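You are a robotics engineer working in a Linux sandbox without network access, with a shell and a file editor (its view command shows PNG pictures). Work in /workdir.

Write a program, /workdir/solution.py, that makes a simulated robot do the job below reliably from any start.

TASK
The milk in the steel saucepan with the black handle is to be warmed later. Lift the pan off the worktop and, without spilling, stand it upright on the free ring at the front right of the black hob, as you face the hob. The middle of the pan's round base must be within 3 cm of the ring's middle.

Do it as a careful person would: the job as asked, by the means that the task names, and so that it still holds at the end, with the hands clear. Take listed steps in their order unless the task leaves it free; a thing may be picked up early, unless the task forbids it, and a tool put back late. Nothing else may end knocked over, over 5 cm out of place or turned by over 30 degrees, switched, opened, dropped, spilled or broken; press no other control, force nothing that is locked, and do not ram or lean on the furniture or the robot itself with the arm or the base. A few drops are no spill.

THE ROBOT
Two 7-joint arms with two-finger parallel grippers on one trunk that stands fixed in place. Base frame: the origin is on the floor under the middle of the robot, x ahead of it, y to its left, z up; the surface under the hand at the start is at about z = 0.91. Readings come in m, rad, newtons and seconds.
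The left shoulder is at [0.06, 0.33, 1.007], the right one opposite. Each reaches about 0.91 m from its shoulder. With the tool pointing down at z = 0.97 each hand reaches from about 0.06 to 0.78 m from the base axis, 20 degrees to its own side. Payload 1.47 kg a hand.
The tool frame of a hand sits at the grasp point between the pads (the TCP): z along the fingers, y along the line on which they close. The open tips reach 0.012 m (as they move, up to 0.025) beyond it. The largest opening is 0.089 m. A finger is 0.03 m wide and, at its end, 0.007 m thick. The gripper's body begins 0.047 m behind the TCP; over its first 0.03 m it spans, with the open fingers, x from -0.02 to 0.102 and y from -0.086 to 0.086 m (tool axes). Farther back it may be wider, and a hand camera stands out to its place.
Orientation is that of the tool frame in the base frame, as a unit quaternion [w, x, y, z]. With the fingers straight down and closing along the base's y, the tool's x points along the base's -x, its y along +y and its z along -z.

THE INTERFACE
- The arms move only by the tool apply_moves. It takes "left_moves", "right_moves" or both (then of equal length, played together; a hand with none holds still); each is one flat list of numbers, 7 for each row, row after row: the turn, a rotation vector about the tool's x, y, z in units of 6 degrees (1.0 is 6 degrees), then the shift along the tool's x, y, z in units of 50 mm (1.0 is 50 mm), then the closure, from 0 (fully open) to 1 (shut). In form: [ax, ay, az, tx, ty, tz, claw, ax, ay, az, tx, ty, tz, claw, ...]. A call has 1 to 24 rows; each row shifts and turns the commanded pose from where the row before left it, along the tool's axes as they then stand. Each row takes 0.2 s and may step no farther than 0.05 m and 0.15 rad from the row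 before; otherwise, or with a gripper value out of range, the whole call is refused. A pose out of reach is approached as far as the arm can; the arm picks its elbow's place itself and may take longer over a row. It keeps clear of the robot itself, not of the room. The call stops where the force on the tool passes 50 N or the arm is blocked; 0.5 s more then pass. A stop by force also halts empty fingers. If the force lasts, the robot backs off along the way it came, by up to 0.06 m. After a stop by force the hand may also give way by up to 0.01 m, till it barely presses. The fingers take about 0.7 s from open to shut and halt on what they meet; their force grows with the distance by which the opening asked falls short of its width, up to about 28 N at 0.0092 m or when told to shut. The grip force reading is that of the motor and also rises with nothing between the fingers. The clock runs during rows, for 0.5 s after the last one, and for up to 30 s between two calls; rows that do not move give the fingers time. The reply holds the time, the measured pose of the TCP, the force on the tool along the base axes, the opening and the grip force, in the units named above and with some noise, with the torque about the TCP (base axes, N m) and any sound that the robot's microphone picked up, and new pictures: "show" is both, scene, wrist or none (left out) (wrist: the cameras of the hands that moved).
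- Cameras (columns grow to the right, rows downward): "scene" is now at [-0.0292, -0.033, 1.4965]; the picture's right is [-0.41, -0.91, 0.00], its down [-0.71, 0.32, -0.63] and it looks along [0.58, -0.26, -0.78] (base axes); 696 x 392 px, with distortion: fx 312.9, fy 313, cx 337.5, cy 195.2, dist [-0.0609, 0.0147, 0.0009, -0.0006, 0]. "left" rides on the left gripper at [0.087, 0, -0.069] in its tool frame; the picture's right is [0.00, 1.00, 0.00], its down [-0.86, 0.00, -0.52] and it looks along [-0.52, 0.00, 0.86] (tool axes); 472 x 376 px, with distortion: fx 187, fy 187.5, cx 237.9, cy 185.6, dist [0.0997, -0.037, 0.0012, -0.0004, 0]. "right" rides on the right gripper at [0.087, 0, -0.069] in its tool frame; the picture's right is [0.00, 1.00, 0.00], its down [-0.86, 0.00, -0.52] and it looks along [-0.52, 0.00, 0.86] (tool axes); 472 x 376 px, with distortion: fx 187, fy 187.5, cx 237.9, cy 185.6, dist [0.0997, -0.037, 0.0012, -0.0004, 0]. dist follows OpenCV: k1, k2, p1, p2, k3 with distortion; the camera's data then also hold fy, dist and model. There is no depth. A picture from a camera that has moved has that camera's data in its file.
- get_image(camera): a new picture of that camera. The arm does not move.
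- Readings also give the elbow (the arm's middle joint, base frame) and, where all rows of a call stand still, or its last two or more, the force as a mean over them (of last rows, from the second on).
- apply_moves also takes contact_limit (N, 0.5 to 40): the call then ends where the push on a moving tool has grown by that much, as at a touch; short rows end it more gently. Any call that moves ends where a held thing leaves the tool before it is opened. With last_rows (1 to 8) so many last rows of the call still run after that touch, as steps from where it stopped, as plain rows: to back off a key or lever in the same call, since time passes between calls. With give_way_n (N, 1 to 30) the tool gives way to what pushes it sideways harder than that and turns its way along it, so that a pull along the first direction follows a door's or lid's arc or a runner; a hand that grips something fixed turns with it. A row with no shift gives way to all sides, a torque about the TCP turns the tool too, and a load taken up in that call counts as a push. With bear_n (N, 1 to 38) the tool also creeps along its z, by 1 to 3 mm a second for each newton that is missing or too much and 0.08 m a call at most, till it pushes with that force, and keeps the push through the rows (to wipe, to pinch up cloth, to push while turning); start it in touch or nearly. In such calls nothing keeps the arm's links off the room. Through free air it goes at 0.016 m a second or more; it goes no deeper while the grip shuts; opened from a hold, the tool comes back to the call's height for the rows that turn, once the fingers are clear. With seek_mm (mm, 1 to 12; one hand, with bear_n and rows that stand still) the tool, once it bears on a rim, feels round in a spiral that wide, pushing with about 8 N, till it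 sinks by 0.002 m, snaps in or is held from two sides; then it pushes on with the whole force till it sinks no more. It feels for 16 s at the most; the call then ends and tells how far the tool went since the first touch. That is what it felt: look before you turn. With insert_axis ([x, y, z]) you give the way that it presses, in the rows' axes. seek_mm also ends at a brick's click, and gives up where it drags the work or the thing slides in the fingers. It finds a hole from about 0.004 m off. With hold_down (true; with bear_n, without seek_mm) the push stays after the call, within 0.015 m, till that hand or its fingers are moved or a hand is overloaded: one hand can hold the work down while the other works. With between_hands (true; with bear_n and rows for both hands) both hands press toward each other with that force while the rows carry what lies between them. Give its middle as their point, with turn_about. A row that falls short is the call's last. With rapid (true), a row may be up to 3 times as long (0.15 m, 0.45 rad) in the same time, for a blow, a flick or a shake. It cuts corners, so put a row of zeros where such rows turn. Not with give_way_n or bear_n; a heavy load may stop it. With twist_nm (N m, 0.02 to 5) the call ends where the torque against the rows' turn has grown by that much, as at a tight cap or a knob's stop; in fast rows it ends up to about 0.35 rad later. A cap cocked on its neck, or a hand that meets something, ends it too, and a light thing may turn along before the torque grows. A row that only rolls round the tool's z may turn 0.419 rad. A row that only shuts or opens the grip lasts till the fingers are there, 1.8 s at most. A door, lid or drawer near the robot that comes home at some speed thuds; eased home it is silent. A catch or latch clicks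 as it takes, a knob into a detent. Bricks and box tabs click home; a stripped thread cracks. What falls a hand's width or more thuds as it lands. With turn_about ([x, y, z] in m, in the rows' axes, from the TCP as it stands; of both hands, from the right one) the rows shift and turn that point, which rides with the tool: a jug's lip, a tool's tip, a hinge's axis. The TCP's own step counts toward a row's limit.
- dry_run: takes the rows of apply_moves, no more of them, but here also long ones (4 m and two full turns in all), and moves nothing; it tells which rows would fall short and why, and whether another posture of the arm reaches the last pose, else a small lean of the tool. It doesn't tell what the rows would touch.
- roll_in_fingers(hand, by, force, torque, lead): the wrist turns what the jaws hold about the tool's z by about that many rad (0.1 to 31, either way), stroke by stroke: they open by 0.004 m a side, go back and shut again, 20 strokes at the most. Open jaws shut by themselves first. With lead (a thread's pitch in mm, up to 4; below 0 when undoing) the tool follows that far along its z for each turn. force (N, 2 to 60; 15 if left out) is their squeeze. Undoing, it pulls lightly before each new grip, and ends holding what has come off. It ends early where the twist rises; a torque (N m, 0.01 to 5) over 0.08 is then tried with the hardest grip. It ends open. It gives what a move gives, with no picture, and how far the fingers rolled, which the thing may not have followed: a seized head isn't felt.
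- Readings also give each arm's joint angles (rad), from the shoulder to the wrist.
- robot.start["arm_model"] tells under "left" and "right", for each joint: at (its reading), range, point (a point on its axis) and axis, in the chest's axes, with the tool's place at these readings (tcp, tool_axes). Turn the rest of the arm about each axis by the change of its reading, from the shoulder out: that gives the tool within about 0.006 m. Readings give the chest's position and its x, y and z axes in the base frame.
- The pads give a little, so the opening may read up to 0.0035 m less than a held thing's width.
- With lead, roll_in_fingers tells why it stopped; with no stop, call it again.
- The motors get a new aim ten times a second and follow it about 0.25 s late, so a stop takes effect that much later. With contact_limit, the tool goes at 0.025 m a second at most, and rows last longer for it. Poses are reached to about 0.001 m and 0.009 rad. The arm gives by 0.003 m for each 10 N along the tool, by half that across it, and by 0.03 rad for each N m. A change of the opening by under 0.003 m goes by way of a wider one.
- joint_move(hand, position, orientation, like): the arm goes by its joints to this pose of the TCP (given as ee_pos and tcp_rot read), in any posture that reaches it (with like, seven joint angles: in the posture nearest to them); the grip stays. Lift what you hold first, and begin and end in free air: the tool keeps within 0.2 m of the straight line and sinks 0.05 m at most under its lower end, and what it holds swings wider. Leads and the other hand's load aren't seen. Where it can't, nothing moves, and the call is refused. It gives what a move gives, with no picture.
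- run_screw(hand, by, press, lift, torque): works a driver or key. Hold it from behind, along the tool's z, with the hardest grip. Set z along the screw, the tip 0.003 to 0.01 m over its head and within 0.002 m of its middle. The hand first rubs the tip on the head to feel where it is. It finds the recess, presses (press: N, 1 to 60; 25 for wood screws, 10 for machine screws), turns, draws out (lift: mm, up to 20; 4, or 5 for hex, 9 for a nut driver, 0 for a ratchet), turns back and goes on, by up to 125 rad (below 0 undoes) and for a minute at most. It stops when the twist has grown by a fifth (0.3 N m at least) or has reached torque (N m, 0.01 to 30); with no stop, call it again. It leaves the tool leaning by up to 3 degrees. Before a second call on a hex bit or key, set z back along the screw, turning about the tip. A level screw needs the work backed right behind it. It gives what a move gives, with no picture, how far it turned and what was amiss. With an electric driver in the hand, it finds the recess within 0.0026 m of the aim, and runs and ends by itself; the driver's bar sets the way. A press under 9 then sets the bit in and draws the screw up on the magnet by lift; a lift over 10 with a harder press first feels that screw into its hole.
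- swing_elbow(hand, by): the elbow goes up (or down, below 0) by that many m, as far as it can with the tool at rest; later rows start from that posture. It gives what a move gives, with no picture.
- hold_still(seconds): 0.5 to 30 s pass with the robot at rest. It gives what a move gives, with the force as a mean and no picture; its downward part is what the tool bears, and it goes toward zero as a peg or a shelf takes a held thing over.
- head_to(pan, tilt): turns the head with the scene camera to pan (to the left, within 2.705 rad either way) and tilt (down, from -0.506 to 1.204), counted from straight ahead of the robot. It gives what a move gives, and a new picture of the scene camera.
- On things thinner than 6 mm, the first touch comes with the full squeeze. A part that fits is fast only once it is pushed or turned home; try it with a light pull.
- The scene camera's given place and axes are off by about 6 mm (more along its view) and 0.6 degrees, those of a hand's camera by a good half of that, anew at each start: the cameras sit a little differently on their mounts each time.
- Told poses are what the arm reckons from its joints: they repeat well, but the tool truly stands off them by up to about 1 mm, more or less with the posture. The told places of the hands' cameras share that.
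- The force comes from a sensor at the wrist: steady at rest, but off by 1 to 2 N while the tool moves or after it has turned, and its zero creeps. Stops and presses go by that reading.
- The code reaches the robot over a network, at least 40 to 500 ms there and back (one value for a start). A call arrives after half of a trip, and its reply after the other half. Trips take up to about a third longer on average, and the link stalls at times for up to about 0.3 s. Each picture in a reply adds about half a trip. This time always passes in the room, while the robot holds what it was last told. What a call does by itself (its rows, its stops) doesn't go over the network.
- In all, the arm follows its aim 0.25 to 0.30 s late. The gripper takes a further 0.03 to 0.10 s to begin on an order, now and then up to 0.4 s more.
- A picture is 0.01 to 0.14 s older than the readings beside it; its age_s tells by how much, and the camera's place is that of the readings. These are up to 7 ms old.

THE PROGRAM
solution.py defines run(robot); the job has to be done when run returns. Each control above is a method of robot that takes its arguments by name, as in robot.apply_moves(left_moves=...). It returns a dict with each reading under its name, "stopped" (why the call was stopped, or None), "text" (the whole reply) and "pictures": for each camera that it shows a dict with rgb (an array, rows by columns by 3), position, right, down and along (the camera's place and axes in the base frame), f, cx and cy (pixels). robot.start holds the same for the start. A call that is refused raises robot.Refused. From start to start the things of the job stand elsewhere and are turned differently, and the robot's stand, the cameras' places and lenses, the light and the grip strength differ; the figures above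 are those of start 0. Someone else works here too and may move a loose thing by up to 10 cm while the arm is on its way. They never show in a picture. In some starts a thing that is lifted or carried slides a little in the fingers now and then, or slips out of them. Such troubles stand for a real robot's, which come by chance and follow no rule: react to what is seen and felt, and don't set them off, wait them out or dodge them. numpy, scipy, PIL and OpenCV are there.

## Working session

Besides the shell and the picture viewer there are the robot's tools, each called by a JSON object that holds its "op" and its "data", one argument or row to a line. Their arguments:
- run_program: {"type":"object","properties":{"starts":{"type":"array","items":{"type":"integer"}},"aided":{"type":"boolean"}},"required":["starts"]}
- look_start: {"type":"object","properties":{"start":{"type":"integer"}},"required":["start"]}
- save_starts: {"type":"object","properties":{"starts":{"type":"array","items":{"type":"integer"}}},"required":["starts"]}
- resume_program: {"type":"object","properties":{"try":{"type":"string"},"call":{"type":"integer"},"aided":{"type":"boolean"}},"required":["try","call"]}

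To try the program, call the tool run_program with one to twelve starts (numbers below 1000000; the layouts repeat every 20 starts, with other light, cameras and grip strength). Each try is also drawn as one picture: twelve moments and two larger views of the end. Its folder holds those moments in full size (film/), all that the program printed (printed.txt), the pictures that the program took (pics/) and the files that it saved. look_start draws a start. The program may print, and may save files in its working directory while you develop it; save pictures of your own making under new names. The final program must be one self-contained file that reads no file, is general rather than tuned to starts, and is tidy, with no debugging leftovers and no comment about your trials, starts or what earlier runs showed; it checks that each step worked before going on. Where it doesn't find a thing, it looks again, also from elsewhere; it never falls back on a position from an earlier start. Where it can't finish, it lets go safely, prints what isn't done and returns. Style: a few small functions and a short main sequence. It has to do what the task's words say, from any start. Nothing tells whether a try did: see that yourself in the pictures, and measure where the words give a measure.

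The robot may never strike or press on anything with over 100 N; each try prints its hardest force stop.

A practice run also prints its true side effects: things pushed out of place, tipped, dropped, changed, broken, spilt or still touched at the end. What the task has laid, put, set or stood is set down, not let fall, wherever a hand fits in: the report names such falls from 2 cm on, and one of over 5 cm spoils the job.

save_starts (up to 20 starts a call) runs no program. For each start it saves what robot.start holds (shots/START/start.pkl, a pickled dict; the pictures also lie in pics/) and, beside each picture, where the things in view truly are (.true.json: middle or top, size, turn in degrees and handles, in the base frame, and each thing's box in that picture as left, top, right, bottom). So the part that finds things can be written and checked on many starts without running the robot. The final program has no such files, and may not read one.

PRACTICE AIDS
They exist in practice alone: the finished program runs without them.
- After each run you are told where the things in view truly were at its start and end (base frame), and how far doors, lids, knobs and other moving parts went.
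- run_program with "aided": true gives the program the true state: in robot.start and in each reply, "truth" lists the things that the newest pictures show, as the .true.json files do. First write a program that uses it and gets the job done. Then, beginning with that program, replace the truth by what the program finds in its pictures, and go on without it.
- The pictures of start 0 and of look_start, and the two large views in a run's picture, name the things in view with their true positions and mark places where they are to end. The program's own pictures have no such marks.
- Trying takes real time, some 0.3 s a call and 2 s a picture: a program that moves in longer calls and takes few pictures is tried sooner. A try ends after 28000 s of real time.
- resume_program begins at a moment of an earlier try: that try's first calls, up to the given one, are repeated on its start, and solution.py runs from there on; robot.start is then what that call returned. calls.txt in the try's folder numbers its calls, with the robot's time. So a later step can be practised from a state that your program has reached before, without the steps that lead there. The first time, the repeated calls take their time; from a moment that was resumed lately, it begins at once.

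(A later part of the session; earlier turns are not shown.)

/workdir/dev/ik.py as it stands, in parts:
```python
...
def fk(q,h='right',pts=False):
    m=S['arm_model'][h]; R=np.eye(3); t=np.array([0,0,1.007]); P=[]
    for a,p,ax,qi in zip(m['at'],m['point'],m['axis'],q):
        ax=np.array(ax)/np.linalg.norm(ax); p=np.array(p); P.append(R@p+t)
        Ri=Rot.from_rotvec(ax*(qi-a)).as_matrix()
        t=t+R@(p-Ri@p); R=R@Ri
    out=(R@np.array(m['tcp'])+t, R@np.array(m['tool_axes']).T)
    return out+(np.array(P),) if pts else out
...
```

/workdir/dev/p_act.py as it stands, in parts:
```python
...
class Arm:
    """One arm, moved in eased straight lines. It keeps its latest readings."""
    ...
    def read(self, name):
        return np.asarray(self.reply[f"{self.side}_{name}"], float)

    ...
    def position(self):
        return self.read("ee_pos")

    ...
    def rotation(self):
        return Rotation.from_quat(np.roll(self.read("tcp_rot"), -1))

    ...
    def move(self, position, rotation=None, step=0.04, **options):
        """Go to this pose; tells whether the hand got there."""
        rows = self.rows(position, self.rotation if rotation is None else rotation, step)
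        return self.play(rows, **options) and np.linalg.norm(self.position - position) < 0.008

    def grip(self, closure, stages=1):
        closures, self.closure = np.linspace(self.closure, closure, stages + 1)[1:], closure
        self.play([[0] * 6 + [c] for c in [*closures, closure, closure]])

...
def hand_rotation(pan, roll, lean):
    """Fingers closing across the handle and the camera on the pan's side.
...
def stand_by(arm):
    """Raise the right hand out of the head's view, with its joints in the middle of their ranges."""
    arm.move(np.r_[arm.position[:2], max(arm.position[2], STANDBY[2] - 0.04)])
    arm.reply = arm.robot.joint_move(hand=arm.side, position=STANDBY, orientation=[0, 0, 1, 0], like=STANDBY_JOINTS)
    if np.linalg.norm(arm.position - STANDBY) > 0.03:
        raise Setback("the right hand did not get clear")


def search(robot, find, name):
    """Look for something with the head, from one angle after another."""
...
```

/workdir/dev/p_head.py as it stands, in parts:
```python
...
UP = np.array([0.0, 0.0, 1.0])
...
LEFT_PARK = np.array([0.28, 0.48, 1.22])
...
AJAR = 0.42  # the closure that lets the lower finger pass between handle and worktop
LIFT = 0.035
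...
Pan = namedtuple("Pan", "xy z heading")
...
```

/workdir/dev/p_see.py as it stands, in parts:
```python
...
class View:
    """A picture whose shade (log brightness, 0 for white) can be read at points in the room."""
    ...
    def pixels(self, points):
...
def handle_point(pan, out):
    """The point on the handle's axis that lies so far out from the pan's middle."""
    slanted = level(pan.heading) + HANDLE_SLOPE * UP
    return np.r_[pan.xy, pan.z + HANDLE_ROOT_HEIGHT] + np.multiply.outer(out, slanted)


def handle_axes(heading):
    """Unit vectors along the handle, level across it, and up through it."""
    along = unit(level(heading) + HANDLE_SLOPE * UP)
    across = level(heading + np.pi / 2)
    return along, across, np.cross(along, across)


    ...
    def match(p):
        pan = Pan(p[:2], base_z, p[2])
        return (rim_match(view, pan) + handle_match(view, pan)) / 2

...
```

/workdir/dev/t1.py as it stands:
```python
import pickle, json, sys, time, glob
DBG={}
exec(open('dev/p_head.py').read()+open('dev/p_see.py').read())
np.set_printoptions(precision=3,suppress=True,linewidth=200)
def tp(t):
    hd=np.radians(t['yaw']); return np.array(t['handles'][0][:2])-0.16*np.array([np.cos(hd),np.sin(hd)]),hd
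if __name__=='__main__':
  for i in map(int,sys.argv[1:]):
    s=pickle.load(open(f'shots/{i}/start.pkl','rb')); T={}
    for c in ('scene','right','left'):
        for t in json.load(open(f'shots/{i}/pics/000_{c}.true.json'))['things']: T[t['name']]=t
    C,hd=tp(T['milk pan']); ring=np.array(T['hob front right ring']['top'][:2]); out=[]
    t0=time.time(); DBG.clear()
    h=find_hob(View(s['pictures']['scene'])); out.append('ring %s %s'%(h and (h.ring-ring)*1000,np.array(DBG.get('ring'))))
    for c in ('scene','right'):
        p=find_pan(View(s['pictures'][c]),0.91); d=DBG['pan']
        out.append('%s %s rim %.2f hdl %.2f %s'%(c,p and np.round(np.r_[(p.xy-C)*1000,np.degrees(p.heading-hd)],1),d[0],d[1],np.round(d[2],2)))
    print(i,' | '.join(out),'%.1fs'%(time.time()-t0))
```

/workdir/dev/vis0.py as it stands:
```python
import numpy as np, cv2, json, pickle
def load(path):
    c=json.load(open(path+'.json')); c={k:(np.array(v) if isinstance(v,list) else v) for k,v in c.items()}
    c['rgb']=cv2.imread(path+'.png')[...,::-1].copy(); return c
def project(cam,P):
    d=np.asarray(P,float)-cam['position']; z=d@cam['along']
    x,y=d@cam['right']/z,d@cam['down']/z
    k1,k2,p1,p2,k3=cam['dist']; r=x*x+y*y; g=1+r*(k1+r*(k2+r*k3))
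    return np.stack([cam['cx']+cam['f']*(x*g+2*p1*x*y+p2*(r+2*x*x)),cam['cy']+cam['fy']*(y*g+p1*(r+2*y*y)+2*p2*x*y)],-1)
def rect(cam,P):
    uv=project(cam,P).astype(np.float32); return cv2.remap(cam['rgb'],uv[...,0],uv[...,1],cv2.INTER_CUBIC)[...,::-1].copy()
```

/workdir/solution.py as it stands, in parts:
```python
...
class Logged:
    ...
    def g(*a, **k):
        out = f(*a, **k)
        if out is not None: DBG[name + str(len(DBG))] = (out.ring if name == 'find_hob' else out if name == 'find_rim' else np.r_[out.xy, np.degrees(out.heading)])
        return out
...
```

```bash
cd /workdir && python3 dev/summ.py 'runs/008_*' | cut -c1-230; sed -n 5,14p runs/008_start104/log.txt | cut -c1-200; sed -n '/grip<take/,/stand_by/p' runs/008_start113/log.txt | grep -v downward | sed -E "s/\{'centre.*foot_top_z'//; s/ q\[[^]]*\]//" | cut -c1-170
```

```text
008_start103 err [ 0. -5.] yaw -91.0 tilt 1.0 wrist [[1.0, -2.0, -0.0]] gap (0.0192, 0.0192, '27.4') q4 3.1 0.53/0.74 0.43/0.67 0.80/0.53 | Done: 4 mm. 
008_start104 err [  -9. -219.] yaw -90.0 tilt 0 wrist [] gap [] q4 1.9 0.44/0.63 0.43/0.59 0.44/0.63 0.44/0.63 0.44/0.63 0.43/0.59 0.44/0.63 | Starting over: the pan is no longer where it was. Starting over: the pan is no longer w
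008_start106 err [ 1. -3.] yaw -92.0 tilt 3.0 wrist [[-4.0, -2.0, 0.0]] gap (0.0192, 0.0192, '25.2') q4 3.1 0.46/0.73 0.44/0.69 0.70/0.54 | Done: 3 mm. 
008_start107 err [-2. -2.] yaw -91.0 tilt 2.0 wrist [[-2.0, 7.0, 0.0]] gap (0.0196, 0.0196, '22.9') q4 2.8 0.52/0.72 0.50/0.63 0.83/0.47 | Done: 6 mm. 
008_start108 err [-2.  1.] yaw -93.0 tilt 3.0 wrist [[4.0, 2.0, -1.0]] gap (0.0188, 0.0192, '27.9') q4 3.1 0.45/0.74 0.46/0.57 0.81/0.51 | Done: 4 mm. 
008_start109 err [-1. -1.] yaw -91.0 tilt 2.0 wrist [[-4.0, -2.0, 0.0]] gap (0.0192, 0.0192, '27.9') q4 2.9 0.54/0.64 0.43/0.70 0.74/0.50 | Done: 1 mm. 
008_start110 err [ 2. -1.] yaw -91.0 tilt 2.0 wrist [[-1.0, 0.0, 0.0]] gap (0.0192, 0.0192, '27.9') q4 2.9 0.55/0.65 0.41/0.71 0.82/0.52 | Done: 2 mm. 
008_start111 err [-2. -3.] yaw -91.0 tilt 2.0 wrist [[-3.0, -2.0, 0.0]] gap (0.0194, 0.0194, '28.2') q4 2.9 0.42/0.71 0.42/0.70 0.73/0.50 | Done: 2 mm. 
008_start112 err [-1. -2.] yaw -96.0 tilt 3.0 wrist [[3.0, 0.0, 0.0]] gap (0.0188, 0.0192, '27.7') q4 2.9 0.48/0.72 0.43/0.69 0.70/0.52 | Done: 2 mm. 
008_start113 err [-1.  2.] yaw -105.0 tilt 9.0 wrist [[4.0, 6.0, -1.0]] gap (0.0196, 0.0209, '28.3') q4 2.7 0.50/0.57 0.49/0.60 0.78/0.46 | Done: 2 mm. 
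  4.5 stand_by<run apply_moves [4] p[0.355,-0.6,1.24] F[0.3,-0.1,-0.3] T[0.01,0.03,0.0] gap 0.0887/0.1 q[-0.7,-0.1,-0.0,1.3,-0.0,1.9,2.4]
 11.0 stand_by<run joint_move ['right'] p[0.42,-0.25,1.28] F[0.1,-0.2,0.0] T[0.02,-0.01,-0.01] gap 0.0887/0.1 q[1.6,-0.3,-1.0,1.2,-0.3,2.1,-2.7]
 12.3 search<run head_to [0.0,0.8]
      dbg {'ring': [0.782, 0.315], 'find_hob1': [0.632, 0.142]}
 15.9 search<run head_to [0.0,0.8]
      dbg {'pan': [0.441, 0.633, 0.537, 0.36], 'find_pan1': [0.616, -0.085, -87.37]}
 23.0 measure_from_above<take_handle apply_moves [17] p[0.568,-0.152,1.105] F[-0.2,0.0,0.0] T[0.1,-0.1,-0.01] gap 0.0887/0.1 q[1.3,-0.2,-1.0,1.9,0.0,1.0,-1.4]
 -1.0 check_unmoved<measure_from_above get_image ['scene']
      dbg {'rim': 0.457, 'find_rim1': [0.557, -0.074]}
 25.3 stand_by<set_down_and_let_go apply_moves [6] p[0.568,-0.153,1.24] F[0.0,-0.1,0.1] T[0.11,-0.07,0.01] gap 0.0887/0.0 q[1.3,0.0,-1.1,1.4,0.2,1.4,-1.5]
 35.4 grip<take_handle apply_moves [3] p[0.631,-0.209,0.974] F[0.0,-0.4,-0.8] T[-0.5,-0.02,-0.02] gap 0.0196/27.8
      TRUE milk pan [0.629, -0.102, 0.991, -90.0, 1.0] : [0.909, 1.015]}
 38.7 carry<bring_over_ring apply_moves [9] p[0.63,-0.209,1.007] F[0.3,0.1,-6.3] T[-0.59,0.12,-0.05] gap 0.0209/27.1
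      TRUE milk pan [0.651, -0.102, 1.027, -101.0, 7.0] : [0.928, 1.061]}
      TRUE milk pan [0.658, -0.105, 1.026, -104.0, 9.0] : [0.931, 1.062]}
 42.5 carry<bring_over_ring apply_moves [10] p[0.632,-0.131,1.009] F[-0.1,-0.3,-6.5] T[-0.54,0.08,0.03] gap 0.0196/27.5
      TRUE milk pan [0.659, -0.027, 1.027, -104.0, 9.0] : [0.931, 1.062]}
 47.1 carry<bring_over_ring apply_moves [10] p[0.634,-0.053,1.008] F[-0.1,0.1,-6.4] T[-0.56,0.09,-0.01] gap 0.0196/28.5
      TRUE milk pan [0.661, 0.051, 1.027, -104.0, 9.0] : [0.93, 1.063]}
 51.1 carry<bring_over_ring apply_moves [10] p[0.636,0.024,1.009] F[0.3,0.0,-6.6] T[-0.55,0.1,0.02] gap 0.0196/28.3
      TRUE milk pan [0.663, 0.128, 1.027, -104.0, 9.0] : [0.931, 1.063]}
 -1.0 bring_over_ring<run get_image ['scene']
      dbg {'rim': 0.629, 'find_rim1': [0.678, 0.127]}
 55.1 carry<bring_over_ring apply_moves [9] p[0.592,0.024,1.008] F[0.1,0.1,-6.6] T[-0.55,0.1,0.01] gap 0.0196/28.1
      TRUE milk pan [0.618, 0.129, 1.027, -104.0, 9.0] : [0.928, 1.063]}
 -1.0 bring_over_ring<run get_image ['scene']
      dbg {'rim': 0.603, 'find_rim1': [0.62, 0.121]}
 58.0 carry<bring_over_ring apply_moves [3] p[0.607,0.028,1.008] F[0.0,0.0,-6.3] T[-0.54,0.11,0.01] gap 0.0196/27.8
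      TRUE milk pan [0.634, 0.133, 1.027, -104.0, 9.0] : [0.93, 1.063]}
 -1.0 bring_over_ring<run get_image ['scene']
      dbg {'rim': 0.611, 'find_rim1': [0.635, 0.125]}
 62.7 set_down_and_let_go<run apply_moves [20,3] p[0.606,0.028,0.988] F[0.2,-0.6,-6.6] T[-0.53,0.1,0.05] gap 0.0196/27.6 STOP stopped in row 13 (right hand): the force on
      TRUE milk pan [0.635, 0.132, 1.007, -107.0, 6.0] : [0.912, 1.04]}
 66.0 grip<set_down_and_let_go apply_moves [8] p[0.606,0.028,0.989] F[0.3,0.2,-0.1] T[0.0,0.0,-0.01] gap 0.0513/0.0
      TRUE milk pan [0.626, 0.131, 0.992, -105.0, 0.0] : [0.916, 1.014]}
 67.6 set_down_and_let_go<run apply_moves [5] p[0.551,0.002,1.008] F[0.4,0.4,-0.1] T[-0.01,0.01,-0.03] gap 0.0513/0.2
 70.9 stand_by<set_down_and_let_go apply_moves [9] p[0.551,0.001,1.24] F[0.4,0.3,0.3] T[-0.01,0.05,0.0] gap 0.0513/0.1
```

```bash
cd /workdir && cat > dev/x1.py <<'E'


DBG = {}
def tp(L):
    t = [t for t in L['truth'] if t['name'] == 'milk pan'][0]; hd = np.radians(t['yaw'])
    return Pan(np.array(t['handles'][0][:2]) - 0.16 * np.array([np.cos(hd), np.sin(hd)]), 0.91, hd), t
def run(robot):
    right, left = Arm(robot, "right"), Arm(robot, "left")
    left.move(LEFT_PARK); stand_by(right)
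    pan, t = tp(robot.head_to(pan=0, tilt=0.8)); home = pan
    R = hand_rotation(pan, 70, 30); right.move(handle_point(pan, 0.06) + R.apply([0.04, 0, -0.15]), R)
    right.closure = AJAR
    for k, (s, d, th, ps) in enumerate(EXP):
        pan, t0 = tp(robot.get_image(camera='scene'))
        R = hand_rotation(pan, th, ps); g = handle_point(pan, s) + d * handle_axes(pan.heading)[1]
        pre = g - R.apply([0, 0, 0.06])
        if k == 0: right.move(pre + 0.07 * UP, R)
        right.move(pre, R, step=0.02)
        if not right.move(g, R, contact_limit=4): print('blocked', right.reply['stopped'], right.read('contact_force'))
        right.grip(1.0); T0 = right.read('torque'); F0 = right.read('contact_force')
        right.move(g + LIFT * UP, R, 0.006); right.reply = robot.hold_still(seconds=4)
        L = robot.get_image(camera='scene'); p1, t1 = tp(L)
        cv2.imwrite('x%02d.png' % k, robot.get_image(camera='right')['pictures']['right']['rgb'][..., ::-1])
        print(s, d, th, ps, 'T0', T0[0], 'dyaw', t1['yaw'] - t0['yaw'], 'tilt', t1['tilt'], 'low', t1['foot_top_z'][0], 'gap', right.read('finger_gap'), 'q', np.round(right.read('joint angles'), 1).tolist())
        turn = Rotation.from_rotvec([0, 0, home.heading - p1.heading]); p = right.position
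        c = np.r_[p1.xy, p[2]]; new = np.r_[home.xy, p[2]] + turn.apply(p - c)
        right.move(new, turn * R, 0.01)
        for _ in range(3):
            right.move(np.r_[new[:2], g[2] - 0.002], step=0.004, contact_limit=3)
            if right.position[2] < g[2] + 0.003: break
        right.grip(AJAR, 3)
        right.move(right.position - right.rotation.apply([0, 0, 0.06]), step=0.02)
E
cat > dev/exp.sh <<'E'
#!/bin/bash
cd /workdir; (cat dev/p_head.py dev/p_see.py dev/p_act.py dev/$1; echo "$2") > solution.py
E
chmod +x dev/exp.sh; dev/exp.sh x1.py "EXP=[(0.112,0,12,30),(0.106,0.004,12,30),(0.104,0,12,30),(0.112,0.008,12,30),(0.120,0,12,30),(0.120,0.008,12,30),(0.120,-0.008,12,30),(0.128,0,12,30),(0.120,0,8,30),(0.120,0.008,8,30),(0.120,-0.008,8,30),(0.128,0,8,30),(0.112,0,8,30)]"
```

```text
(no output)
```

{"op": "run_program", "data": {
  "starts": [113,107],
  "aided": true
}}

```text
start 113: the program ran to its end; ended at 318 s after 166 calls; force stops 0; side effects: none; picture: runs/009_start113/film.png
truly, at the start (base frame, m): milk pan middle [0.625, -0.177, 0.959], turned -90.0 degrees; hob front right ring top [0.627, 0.129, 0.916], turned -90.0 degrees; hob three zone key middle [0.472, 0.186, 0.916], slid to -0.0 (shut 0.0, open 0.002); hob four zone key middle [0.472, 0.146, 0.916], slid to -0.0 (shut 0.0, open 0.002); hob two zone key middle [0.472, 0.226, 0.916], slid to -0.0 (shut 0.0, open 0.002); hob one zone key middle [0.472, 0.266, 0.916], slid to -0.0 (shut 0.0, open 0.002); hob plus key middle [0.472, 0.326, 0.916], slid to -0.0 (shut 0.0, open 0.002); teaspoon middle [0.47, -0.35, 0.917], turned -80.0 degrees; hob minus key middle [0.472, 0.366, 0.916], slid to -0.0 (shut 0.0, open 0.002); hob power key middle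 [0.472, 0.406, 0.916], slid to -0.0 (shut 0.0, open 0.002); oven temperature dial middle [0.365, 0.107, 0.816], turned to 0.0 degrees (shut 0.0, open 260.0); mug middle [0.61, -0.418, 0.957], turned -90.0 degrees
truly, at the end (base frame, m): milk pan middle [0.626, -0.177, 0.959], turned -90.0 degrees; hob front right ring top [0.627, 0.129, 0.916], turned -90.0 degrees; mug middle [0.61, -0.418, 0.957], turned -90.0 degrees; teaspoon middle [0.47, -0.35, 0.917], turned -80.0 degrees; kettle switch middle [0.713, -0.388, 0.948], turned to 0.0 degrees (shut 0.0, open 14.0); kettle middle [0.81, -0.364, 1.024], turned -90.0 degrees; kettle base middle [0.81, -0.332, 0.921], turned -90.0 degrees; kettle lid middle [0.81, -0.336, 1.125], turned to -0.0 degrees (shut 0.0, open 82.0); coffee jar middle [0.87, -0.14, 0.991], turned -90.0 degrees; lid middle [0.87, -0.14, 1.063], turned -90.0 degrees; hob power key middle [0.472, 0.406, 0.916], slid to -0.0 (shut 0.0, open 0.002); hob minus key middle [0.472, 0.366, 0.916], slid to -0.0 (shut 0.0, open 0.002); kettle base cord middle [0.941, -0.281, 0.946]; hob plus key middle [0.472, 0.326, 0.916], slid to -0.0 (shut 0.0, open 0.002); kettle base plug middle [0.974, -0.27, 1.06], turned -90.0 degrees; hob four zone key middle [0.472, 0.146, 0.916], slid to -0.0 (shut 0.0, open 0.002)
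truly, parts that move: hob three zone key slides from 0 (shut) to 2 (open) mm: -0 at the start, -0 to -0 on the way, -0 at the end; hob four zone key slides from 0 (shut) to 2 (open) mm: -0 at the start, -0 to -0 on the way, -0 at the end; hob two zone key slides from 0 (shut) to 2 (open) mm: -0 at the start, -0 to -0 on the way, -0 at the end; hob one zone key slides from 0 (shut) to 2 (open) mm: -0 at the start, -0 to -0 on the way, -0 at the end; hob plus key slides from 0 (shut) to 2 (open) mm: -0 at the start, -0 to -0 on the way, -0 at the end; hob minus key slides from 0 (shut) to 2 (open) mm: -0 at the start, -0 to -0 on the way, -0 at the end; hob power key slides from 0 (shut) to 2 (open) mm: -0 at the start, -0 to -0 on the way, -0 at the end; oven temperature dial turns from 0 (shut) to 260 (open) degrees: 0 at the start, 0 to 0 on the way, 0 at the end
0.112 0 12 30 T0 -0.3 dyaw -4.0 tilt 3 low 0.94 gap 0.0191 q [2.0, -0.5, -1.9, 2.5, -0.3, -0.7, -2.0]
0.106 0.004 12 30 T0 -0.29 dyaw -1.0 tilt 1 low 0.945 gap 0.0191 q [2.1, -0.5, -1.9, 2.5, -0.3, -0.7, -2.0]
0.104 0 12 30 T0 -0.16 dyaw -1.0 tilt 2 low 0.942 gap 0.0191 q [2.0, -0.5, -1.9, 2.5, -0.3, -0.7, -2.0]
0.112 0.008 12 30 T0 -0.3 dyaw -14.0 tilt 11 low 0.924 gap 0.02 q [2.0, -0.5, -1.9, 2.5, -0.3, -0.6, -2.0]
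0.12 0 12 30 T0 -0.01 dyaw -1.0 tilt 1 low 0.943 gap 0.0191 q [1.9, -0.6, -1.8, 2.5, -0.5, -0.6, -2.0]
0.12 0.008 12 30 T0 -0.28 dyaw -3.0 tilt 2 low 0.941 gap 0.0191 q [2.0, -0.6, -1.9, 2.5, -0.4, -0.6, -2.0]
0.12 -0.008 12 30 T0 -0.13 dyaw -2.0 tilt 2 low 0.941 gap 0.0191 q [1.9, -0.5, -1.8, 2.5, -0.3, -0.6, -2.0]
0.128 0 12 30 T0 0.14 dyaw -1.0 tilt 2 low 0.936 gap 0.02 q [1.9, -0.5, -1.8, 2.5, -0.4, -0.6, -2.0]
blocked stopped in row 3 (right hand): the arm was blocked (forearm on something outside); the commanded pose is now the measured one [-0.1  0.  -0.2]
0.12 0 8 30 T0 -0.15 dyaw 0.0 tilt 0 low 0.944 gap 0.0191 q [2.0, -0.6, -1.9, 2.5, -0.4, -0.7, -2.1]
blocked stopped in row 3 (right hand): the arm was blocked; the commanded pose is now the measured one [0.  0.2 0.2]
0.12 0.008 8 30 T0 -0.05 dyaw 0.0 tilt 1 low 0.941 gap 0.0196 q [2.0, -0.6, -1.9, 2.5, -0.4, -0.7, -2.1]
0.12 -0.008 8 30 T0 -0.26 dyaw -6.0 tilt 1 low 0.946 gap 0.018 q [2.0, -0.3, -1.8, 2.7, 0.1, -1.0, -2.1]
blocked stopped in row 3 (right hand): the arm was blocked (forearm on something outside); the commanded pose is now the measured one [-0.4 -0.2  0.1]
0.128 0 8 30 T0 0.01 dyaw 1.0 tilt 1 low 0.94 gap 0.02 q [1.9, -0.6, -1.9, 2.5, -0.4, -0.7, -2.2]
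blocked stopped in row 3 (right hand): the arm was blocked; the commanded pose is now the measured one [ 0.2 -0.2 -0.1]
0.112 0 8 30 T0 -0.19 dyaw 0.0 tilt 1 low 0.942 gap 0.0191 q [2.0, -0.6, -1.9, 2.5, -0.3, -0.7, -2.2]

start 107: the program ran to its end; ended at 314 s after 166 calls; force stops 0; side effects: none; picture: runs/009_start107/film.png
truly, at the start (base frame, m): milk pan middle [0.588, -0.116, 0.959], turned -90.0 degrees; hob front right ring top [0.626, 0.179, 0.916], turned -90.0 degrees; microwave door middle [0.586, -0.694, 0.991], turned to 0.0 degrees (shut 0.0, open 100.0); hob four zone key middle [0.472, 0.197, 0.916], slid to -0.0 (shut 0.0, open 0.002); hob three zone key middle [0.472, 0.237, 0.916], slid to -0.0 (shut 0.0, open 0.002); microwave power dial middle [0.558, -0.923, 1.044], turned to 180.0 degrees (shut 0.0, open 180.0); hob two zone key middle [0.472, 0.277, 0.916], slid to -0.0 (shut 0.0, open 0.002); hob one zone key middle [0.472, 0.317, 0.916], slid to -0.0 (shut 0.0, open 0.002); microwave timer dial middle [0.558, -0.923, 0.947], turned to 0.0 degrees (shut 0.0, open 300.0); hob plus key middle [0.472, 0.377, 0.916], slid to -0.0 (shut 0.0, open 0.002); oven temperature dial middle [0.365, 0.157, 0.816], turned to 0.0 degrees (shut 0.0, open 260.0); mug middle [0.61, -0.368, 0.957], turned -90.0 degrees; microwave turntable middle [0.751, -0.702, 0.898], turned to 0.0 degrees (shut 0.0, open 90.0); hob minus key middle [0.472, 0.417, 0.916], slid to -0.0 (shut 0.0, open 0.002); teaspoon middle [0.47, -0.3, 0.917], turned -80.0 degrees; hob power key middle [0.472, 0.457, 0.916], slid to -0.0 (shut 0.0, open 0.002)
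truly, at the end (base frame, m): milk pan middle [0.589, -0.115, 0.959], turned -90.0 degrees; hob front right ring top [0.626, 0.179, 0.916], turned -90.0 degrees; teaspoon middle [0.47, -0.3, 0.917], turned -80.0 degrees; mug middle [0.61, -0.368, 0.957], turned -90.0 degrees; kettle switch middle [0.713, -0.337, 0.948], turned to 0.0 degrees (shut 0.0, open 14.0); kettle base middle [0.81, -0.282, 0.921], turned -90.0 degrees; kettle middle [0.81, -0.313, 1.024], turned -90.0 degrees; kettle lid middle [0.811, -0.285, 1.125], turned to -0.0 degrees (shut 0.0, open 82.0); coffee jar middle [0.87, -0.09, 0.991], turned -90.0 degrees; lid middle [0.87, -0.09, 1.063], turned -90.0 degrees; hob power key middle [0.472, 0.457, 0.916], slid to -0.0 (shut 0.0, open 0.002); hob minus key middle [0.472, 0.417, 0.916], slid to -0.0 (shut 0.0, open 0.002); hob plus key middle [0.472, 0.377, 0.916], slid to -0.0 (shut 0.0, open 0.002); hob four zone key middle [0.472, 0.197, 0.916], slid to -0.0 (shut 0.0, open 0.002); hob one zone key middle [0.472, 0.317, 0.916], slid to -0.0 (shut 0.0, open 0.002); kettle base cord middle [0.941, -0.231, 0.946]
truly, parts that move: microwave door turns from 0 (shut) to 100 (open) degrees: 0 at the start, 0 to 0 on the way, 0 at the end; hob four zone key slides from 0 (shut) to 2 (open) mm: -0 at the start, -0 to -0 on the way, -0 at the end; hob three zone key slides from 0 (shut) to 2 (open) mm: -0 at the start, -0 to -0 on the way, -0 at the end; microwave power dial turns from 0 (shut) to 180 (open) degrees: 180 at the start, 180 to 180 on the way, 180 at the end; hob two zone key slides from 0 (shut) to 2 (open) mm: -0 at the start, -0 to -0 on the way, -0 at the end; hob one zone key slides from 0 (shut) to 2 (open) mm: -0 at the start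, -0 to -0 on the way, -0 at the end; microwave timer dial turns from 0 (shut) to 300 (open) degrees: 0 at the start, 0 to 0 on the way, 0 at the end; hob plus key slides from 0 (shut) to 2 (open) mm: -0 at the start, -0 to -0 on the way, -0 at the end
0.112 0 12 30 T0 -0.29 dyaw -3.0 tilt 3 low 0.941 gap 0.0192 q [0.3, 0.2, -0.2, 2.5, -0.4, -0.9, -1.5]
0.106 0.004 12 30 T0 -0.11 dyaw -2.0 tilt 3 low 0.943 gap 0.0192 q [0.3, 0.2, -0.2, 2.5, -0.4, -0.9, -1.5]
0.104 0 12 30 T0 -0.11 dyaw -2.0 tilt 3 low 0.941 gap 0.0196 q [0.3, 0.2, -0.1, 2.5, -0.4, -0.9, -1.5]
0.112 0.008 12 30 T0 -0.49 dyaw -14.0 tilt 12 low 0.929 gap 0.0189 q [0.3, 0.2, -0.1, 2.5, -0.5, -0.9, -1.4]
0.12 0 12 30 T0 0.0 dyaw -2.0 tilt 3 low 0.936 gap 0.0196 q [0.2, 0.2, -0.1, 2.5, -0.7, -0.9, -1.4]
0.12 0.008 12 30 T0 -0.22 dyaw -13.0 tilt 11 low 0.925 gap 0.0196 q [0.2, 0.2, -0.1, 2.5, -0.5, -0.8, -1.5]
0.12 -0.008 12 30 T0 -0.13 dyaw -3.0 tilt 3 low 0.939 gap 0.0192 q [0.1, 0.1, -0.1, 2.6, -0.6, -0.9, -1.4]
0.128 0 12 30 T0 0.18 dyaw -1.0 tilt 3 low 0.936 gap 0.0199 q [0.1, 0.1, -0.1, 2.5, -0.6, -0.8, -1.4]
0.12 0 8 30 T0 -0.09 dyaw 0.0 tilt 0 low 0.944 gap 0.0192 q [0.2, 0.2, -0.1, 2.6, -0.4, -1.0, -1.6]
0.12 0.008 8 30 T0 -0.23 dyaw -1.0 tilt 1 low 0.944 gap 0.0192 q [0.2, 0.2, -0.1, 2.5, -0.5, -1.0, -1.5]
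0.12 -0.008 8 30 T0 -0.26 dyaw 0.0 tilt 1 low 0.943 gap 0.0192 q [0.2, 0.2, -0.1, 2.6, -0.4, -1.0, -1.6]
0.128 0 8 30 T0 -0.02 dyaw 0.0 tilt 1 low 0.94 gap 0.0199 q [0.2, 0.2, -0.1, 2.6, -0.5, -1.0, -1.5]
0.112 0 8 30 T0 -0.13 dyaw 0.0 tilt 1 low 0.944 gap 0.0192 q [0.2, 0.2, -0.1, 2.5, -0.5, -1.0, -1.5]
```

```bash
cd /workdir && python3 - <<'E'
import sys,re,glob,ast; sys.path.insert(0,'dev')
from ik import *
np.set_printoptions(precision=3,suppress=True,linewidth=200)
def show(n,q):
    p,R,P=fk(q,pts=True); print(n,'tcp',p,'elbow',P[3],'wrist',P[5],'j7',P[6],'dz wrist-tcp %.3f'%(P[5][2]-p[2]),q)
show('113 th12',[1.9,-0.6,-1.8,2.5,-0.5,-0.6,-2.0]); show('113 th8',[2.0,-0.6,-1.9,2.5,-0.4,-0.7,-2.1]); show('107 th8',[0.2,0.2,-0.1,2.6,-0.4,-1.0,-1.6])
for d in sorted(glob.glob('runs/00[78]_*')):
    L=[l for l in open(d+'/log.txt') if 'grip<take' in l or 'grip<set' in l]
    for l in L: show(d[-3:],ast.literal_eval(re.search(r' q(\[.*?\])',l)[1]))
E
```

```text
113 th12 tcp [ 0.611 -0.195  1.024] elbow [ 0.165 -0.479  1.242] wrist [ 0.386 -0.321  1.02 ] j7 [ 0.492 -0.277  1.063] dz wrist-tcp -0.004 [1.9, -0.6, -1.8, 2.5, -0.5, -0.6, -2.0]
113 th8 tcp [ 0.622 -0.211  1.009] elbow [ 0.18  -0.473  1.239] wrist [ 0.386 -0.315  1.002] j7 [ 0.496 -0.283  1.047] dz wrist-tcp -0.007 [2.0, -0.6, -1.9, 2.5, -0.4, -0.7, -2.1]
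107 th8 tcp [ 0.584 -0.179  0.997] elbow [ 0.168 -0.313  1.284] wrist [ 0.356 -0.3    0.987] j7 [ 0.453 -0.241  1.035] dz wrist-tcp -0.010 [0.2, 0.2, -0.1, 2.6, -0.4, -1.0, -1.6]
t21 tcp [ 0.481 -0.21   0.949] elbow [ 0.134 -0.317  1.295] wrist [ 0.266 -0.353  0.971] j7 [ 0.361 -0.281  1.005] dz wrist-tcp 0.022 [0.7, 0.1, -0.8, 2.9, -0.7, -1.1, -1.5]
t21 tcp [0.508 0.035 0.977] elbow [ 0.135 -0.217  1.272] wrist [ 0.285 -0.096  0.979] j7 [ 0.385 -0.038  1.022] dz wrist-tcp 0.002 [1.1, 0.3, -0.3, 2.5, 0.3, -0.9, -1.7]
t22 tcp [ 0.579 -0.15   1.001] elbow [ 0.167 -0.308  1.284] wrist [ 0.351 -0.271  0.987] j7 [ 0.449 -0.214  1.037] dz wrist-tcp -0.014 [0.2, 0.2, -0.0, 2.6, -0.3, -1.0, -1.6]
t22 tcp [0.587 0.047 1.003] elbow [ 0.181 -0.222  1.257] wrist [ 0.345 -0.041  1.004] j7 [ 0.457 -0.013  1.046] dz wrist-tcp 0.000 [0.7, 0.4, 0.1, 2.2, 0.5, -0.8, -2.0]
t25 tcp [ 0.567 -0.261  0.962] elbow [ 0.149 -0.442  1.268] wrist [ 0.327 -0.354  0.979] j7 [ 0.44  -0.32   1.014] dz wrist-tcp 0.017 [1.9, -0.4, -2.0, 2.7, -0.5, -0.8, -2.0]
t25 tcp [0.567 0.022 0.987] elbow [ 0.252 -0.312  1.234] wrist [ 0.321 -0.054  1.006] j7 [ 0.441 -0.046  1.032] dz wrist-tcp 0.018 [3.0, -0.6, -2.1, 2.3, 0.5, -1.0, -2.4]
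t38 tcp [ 0.627 -0.256  0.974] elbow [ 0.172 -0.505  1.22 ] wrist [ 0.385 -0.347  0.99 ] j7 [ 0.502 -0.324  1.022] dz wrist-tcp 0.016 [1.9, -0.7, -1.9, 2.5, -0.4, -0.6, -2.2]
t38 tcp [ 0.616 -0.032  0.997] elbow [ 0.252 -0.35   1.234] wrist [ 0.37  -0.111  1.006] j7 [ 0.489 -0.1    1.037] dz wrist-tcp 0.008 [2.8, -0.6, -2.1, 2.3, 0.3, -0.9, -2.3]
103 tcp [ 0.494 -0.209  0.952] elbow [ 0.139 -0.319  1.294] wrist [ 0.267 -0.331  0.967] j7 [ 0.368 -0.272  1.004] dz wrist-tcp 0.015 [0.4, 0.1, -0.4, 2.9, -0.5, -1.1, -1.6]
103 tcp [0.521 0.01  0.96 ] elbow [ 0.155 -0.232  1.271] wrist [ 0.286 -0.097  0.975] j7 [ 0.395 -0.054  1.012] dz wrist-tcp 0.014 [0.8, 0.3, -0.0, 2.5, 0.4, -0.9, -1.9]
106 tcp [ 0.509 -0.303  0.985] elbow [ 0.073 -0.481  1.263] wrist [ 0.263 -0.381  0.986] j7 [ 0.377 -0.359  1.027] dz wrist-tcp 0.001 [1.3, -0.5, -1.6, 2.9, -0.6, -0.8, -2.0]
106 tcp [ 0.528 -0.032  0.978] elbow [ 0.118 -0.217  1.276] wrist [ 0.304 -0.161  0.984] j7 [ 0.401 -0.096  1.024] dz wrist-tcp 0.006 [1.4, 0.3, -0.8, 2.6, 0.1, -0.9, -1.5]
107 tcp [ 0.563 -0.129  0.943] elbow [ 0.192 -0.295  1.271] wrist [ 0.348 -0.272  0.958] j7 [ 0.443 -0.202  0.995] dz wrist-tcp 0.015 [0.3, 0.3, -0.1, 2.6, -0.4, -1.0, -1.6]
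107 tcp [0.626 0.045 0.974] elbow [ 0.194 -0.2    1.239] wrist [ 0.386 -0.05   0.986] j7 [ 0.497 -0.014  1.024] dz wrist-tcp 0.012 [0.8, 0.5, -0.1, 2.1, 0.4, -0.7, -1.9]
108 tcp [ 0.491 -0.253  0.951] elbow [ 0.134 -0.322  1.295] wrist [ 0.263 -0.373  0.973] j7 [ 0.364 -0.311  1.007] dz wrist-tcp 0.022 [0.7, 0.1, -0.9, 2.9, -0.7, -1.1, -1.5]
108 tcp [ 0.55  -0.032  0.984] elbow [ 0.138 -0.221  1.273] wrist [ 0.307 -0.119  0.982] j7 [ 0.416 -0.082  1.027] dz wrist-tcp -0.002 [1.1, 0.3, -0.4, 2.5, 0.4, -0.9, -1.8]
109 tcp [ 0.541 -0.184  0.977] elbow [ 0.16  -0.298  1.286] wrist [ 0.328 -0.331  0.979] j7 [ 0.417 -0.256  1.021] dz wrist-tcp 0.002 [0.6, 0.2, -0.6, 2.7, -0.6, -1.1, -1.4]
109 tcp [0.547 0.031 0.95 ] elbow [ 0.15  -0.198  1.258] wrist [ 0.326 -0.1    0.97 ] j7 [ 0.426 -0.037  1.005] dz wrist-tcp 0.021 [1.1, 0.4, -0.4, 2.4, 0.2, -0.8, -1.6]
110 tcp [ 0.541 -0.184  0.977] elbow [ 0.16  -0.298  1.286] wrist [ 0.328 -0.331  0.979] j7 [ 0.417 -0.256  1.021] dz wrist-tcp 0.002 [0.6, 0.2, -0.6, 2.7, -0.6, -1.1, -1.4]
110 tcp [ 0.581 -0.019  0.95 ] elbow [ 0.163 -0.208  1.258] wrist [ 0.348 -0.128  0.97 ] j7 [ 0.453 -0.075  1.005] dz wrist-tcp 0.021 [1.0, 0.4, -0.4, 2.4, 0.2, -0.8, -1.6]
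111 tcp [ 0.542 -0.254  0.946] elbow [ 0.181 -0.253  1.268] wrist [ 0.322 -0.386  0.975] j7 [ 0.414 -0.309  1.002] dz wrist-tcp 0.028 [0.9, 0.4, -1.1, 2.7, -0.7, -1.2, -1.3]
111 tcp [ 0.583 -0.015  0.973] elbow [ 0.129 -0.17   1.248] wrist [ 0.362 -0.148  0.987] j7 [ 0.454 -0.074  1.021] dz wrist-tcp 0.014 [1.4, 0.5, -0.9, 2.4, -0.0, -0.8, -1.3]
112 tcp [ 0.567 -0.261  0.976] elbow [ 0.13  -0.473  1.258] wrist [ 0.328 -0.357  0.992] j7 [ 0.441 -0.325  1.027] dz wrist-tcp 0.016 [1.7, -0.5, -1.8, 2.7, -0.5, -0.7, -2.0]
112 tcp [ 0.595 -0.062  1.004] elbow [ 0.229 -0.342  1.251] wrist [ 0.343 -0.118  1.006] j7 [ 0.461 -0.116  1.042] dz wrist-tcp 0.001 [2.8, -0.5, -2.1, 2.4, 0.4, -1.0, -2.3]
113 tcp [ 0.627 -0.221  0.963] elbow [ 0.207 -0.455  1.234] wrist [ 0.383 -0.305  0.97 ] j7 [ 0.498 -0.283  1.007] dz wrist-tcp 0.006 [2.2, -0.6, -2.1, 2.5, -0.3, -0.8, -2.1]
113 tcp [0.616 0.027 0.958] elbow [ 0.274 -0.296  1.211] wrist [ 0.368 -0.029  1.003] j7 [ 0.49  -0.033  1.014] dz wrist-tcp 0.045 [3.1, -0.7, -2.2, 2.1, 0.6, -0.9, -2.5]
```

View /workdir/runs/009_start113/film.png

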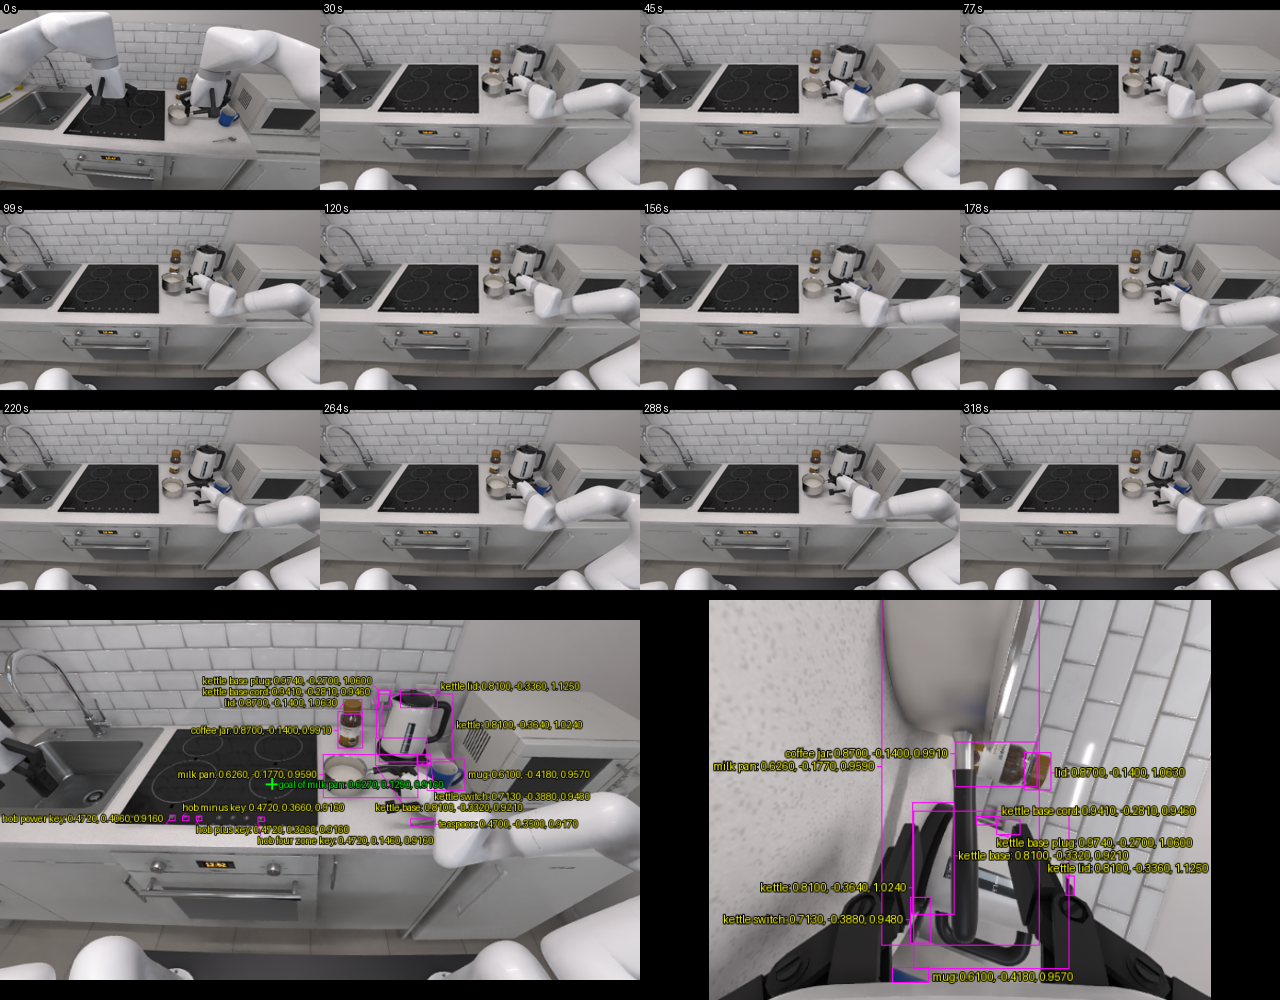

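```bash
cd /workdir && cat > dev/crop.py <<'E'
import sys,glob,re,ast,os; sys.path.insert(0,'dev')
import t1,numpy as np,cv2
from vis0 import load
def cases(pat):
    """(picture path, camera, true xy, base z, yaw, tilt, stage) for every picture of the aided runs"""
    for d in sorted(glob.glob(pat)):
        L=open(d+'/log.txt').read().splitlines(); n=-1; pan=None; todo=[]
        for i,l in enumerate(L):
            if l.startswith('      '): continue
            n+=1
            for k in L[i+1:i+12]:
                if not k.startswith('      '): break
                m=re.match(r'\s+TRUE milk pan (\[.*?\])',k)
                if m: pan=ast.literal_eval(m[1])
            for cam in('scene','right'):
                f='%s/pics/%03d_%s'%(d,n,cam)
                if n and os.path.exists(f+'.png'): yield f,cam,np.array(pan[:2]),pan[2]-0.076,np.radians(pan[3]),pan[4],l.split()[1]
if __name__=='__main__':
    T=[]
    for f,cam,xy,z,yaw,tilt,st in cases('runs/008_*'):
        if cam=='scene' and st.startswith('check_unmoved<meas') and f.split('/')[1] not in [t[0] for t in T]:
            c=load(f); v=t1.View(c); r,u=v.pixels(np.r_[xy,z+0.05][None]).ravel().astype(int)
            T.append((f.split('/')[1],cv2.resize(c['rgb'][r-45:r+45,u-50:u+50,::-1],None,fx=3,fy=3,interpolation=cv2.INTER_CUBIC)))
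    print([t[0] for t in T]); T=[t[1] for t in T]
    cv2.imwrite('dev/z.png',np.vstack([np.hstack(T[:5]),np.hstack(T[5:10])]))
E
ls runs/008_start103/pics | head -30 | tr '\n' ' '; python3 dev/crop.py
```

```text
000_left.json 000_left.png 000_right.json 000_right.png 000_scene.json 000_scene.png 005_scene.json 005_scene.png 006_scene.json 006_scene.png 009_scene.json 009_scene.png 010_right.json 010_right.png 012_scene.json 012_scene.png 014_scene.json 014_scene.png 016_scene.json 016_scene.png 030_scene.json 030_scene.png 038_scene.json 038_scene.png ['008_start104', '008_start107', '008_start112']Traceback (most recent call last):
  File "/workdir/dev/crop.py", line 25, in <module>
    cv2.imwrite('dev/z.png',np.vstack([np.hstack(T[:5]),np.hstack(T[5:10])]))
                                                        ~~~~~~~~~^^^^^^^^^
    return _nx.concatenate(arrs, 1, dtype=dtype, casting=casting)
           ~~~~~~~~~~~~~~~^^^^^^^^^^^^^^^^^^^^^^^^^^^^^^^^^^^^^^^
ValueError: need at least one array to concatenate
```

View /workdir/dev/z.png

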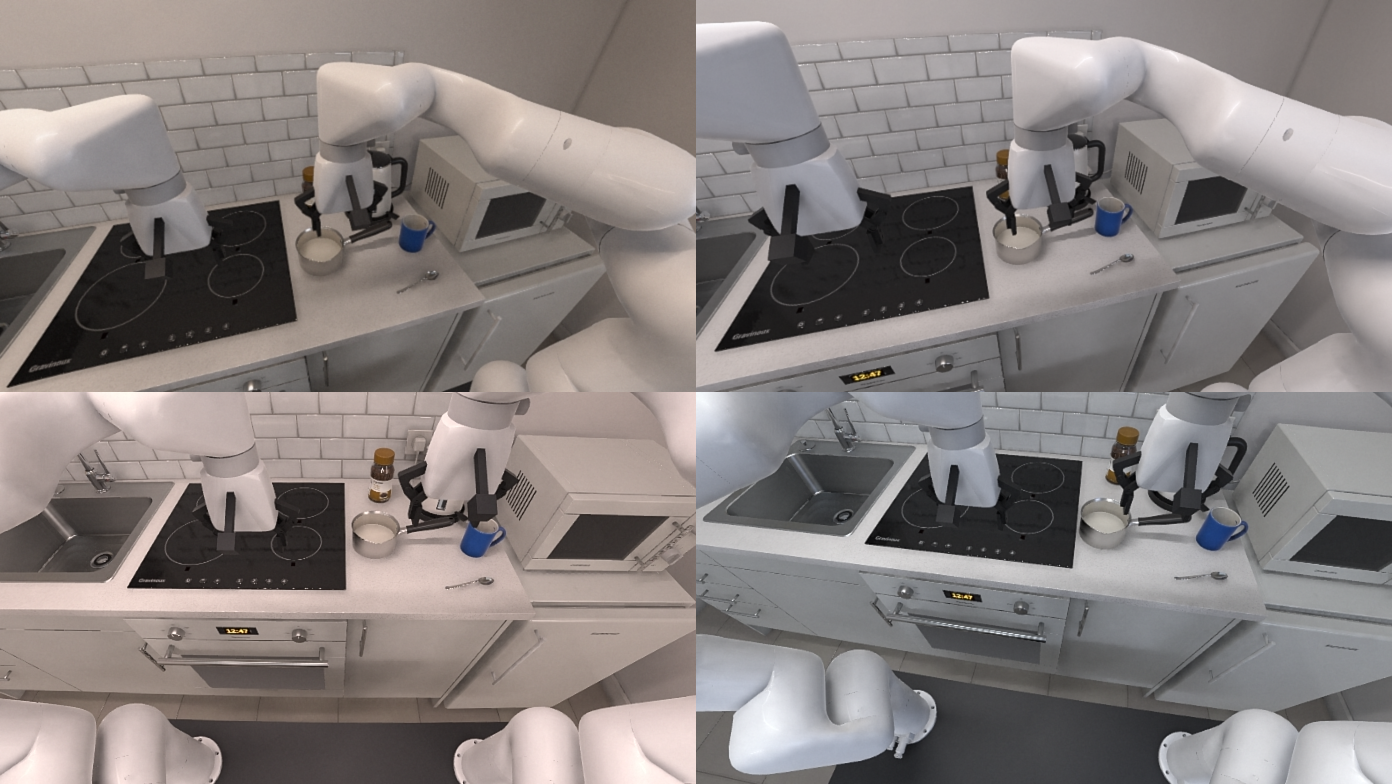

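```bash
cd /workdir && python3 - <<'E'
s=open('dev/crop.py').read()
s=s.replace("n=-1; pan=None; todo=[]","pan=None; F={c:sorted(glob.glob(d+'/pics/*_%s.png'%c))[1:] for c in('scene','right')}")
s=s.replace("            n+=1\n","")
s=s.replace("""            for cam in('scene','right'):
                f='%s/pics/%03d_%s'%(d,n,cam)
                if n and os.path.exists(f+'.png'): yield""","""            for cam in('scene','right'):
                if ('head_to' in l and cam=='scene') or "get_image ['%s']"%cam in l: f=F[cam].pop(0)[:-4]; yield""")
open('dev/crop.py','w').write(s)
E
python3 dev/crop.py
```

```text
['008_start103', '008_start104', '008_start106', '008_start107', '008_start108', '008_start109', '008_start110', '008_start111', '008_start112', '008_start113']
```

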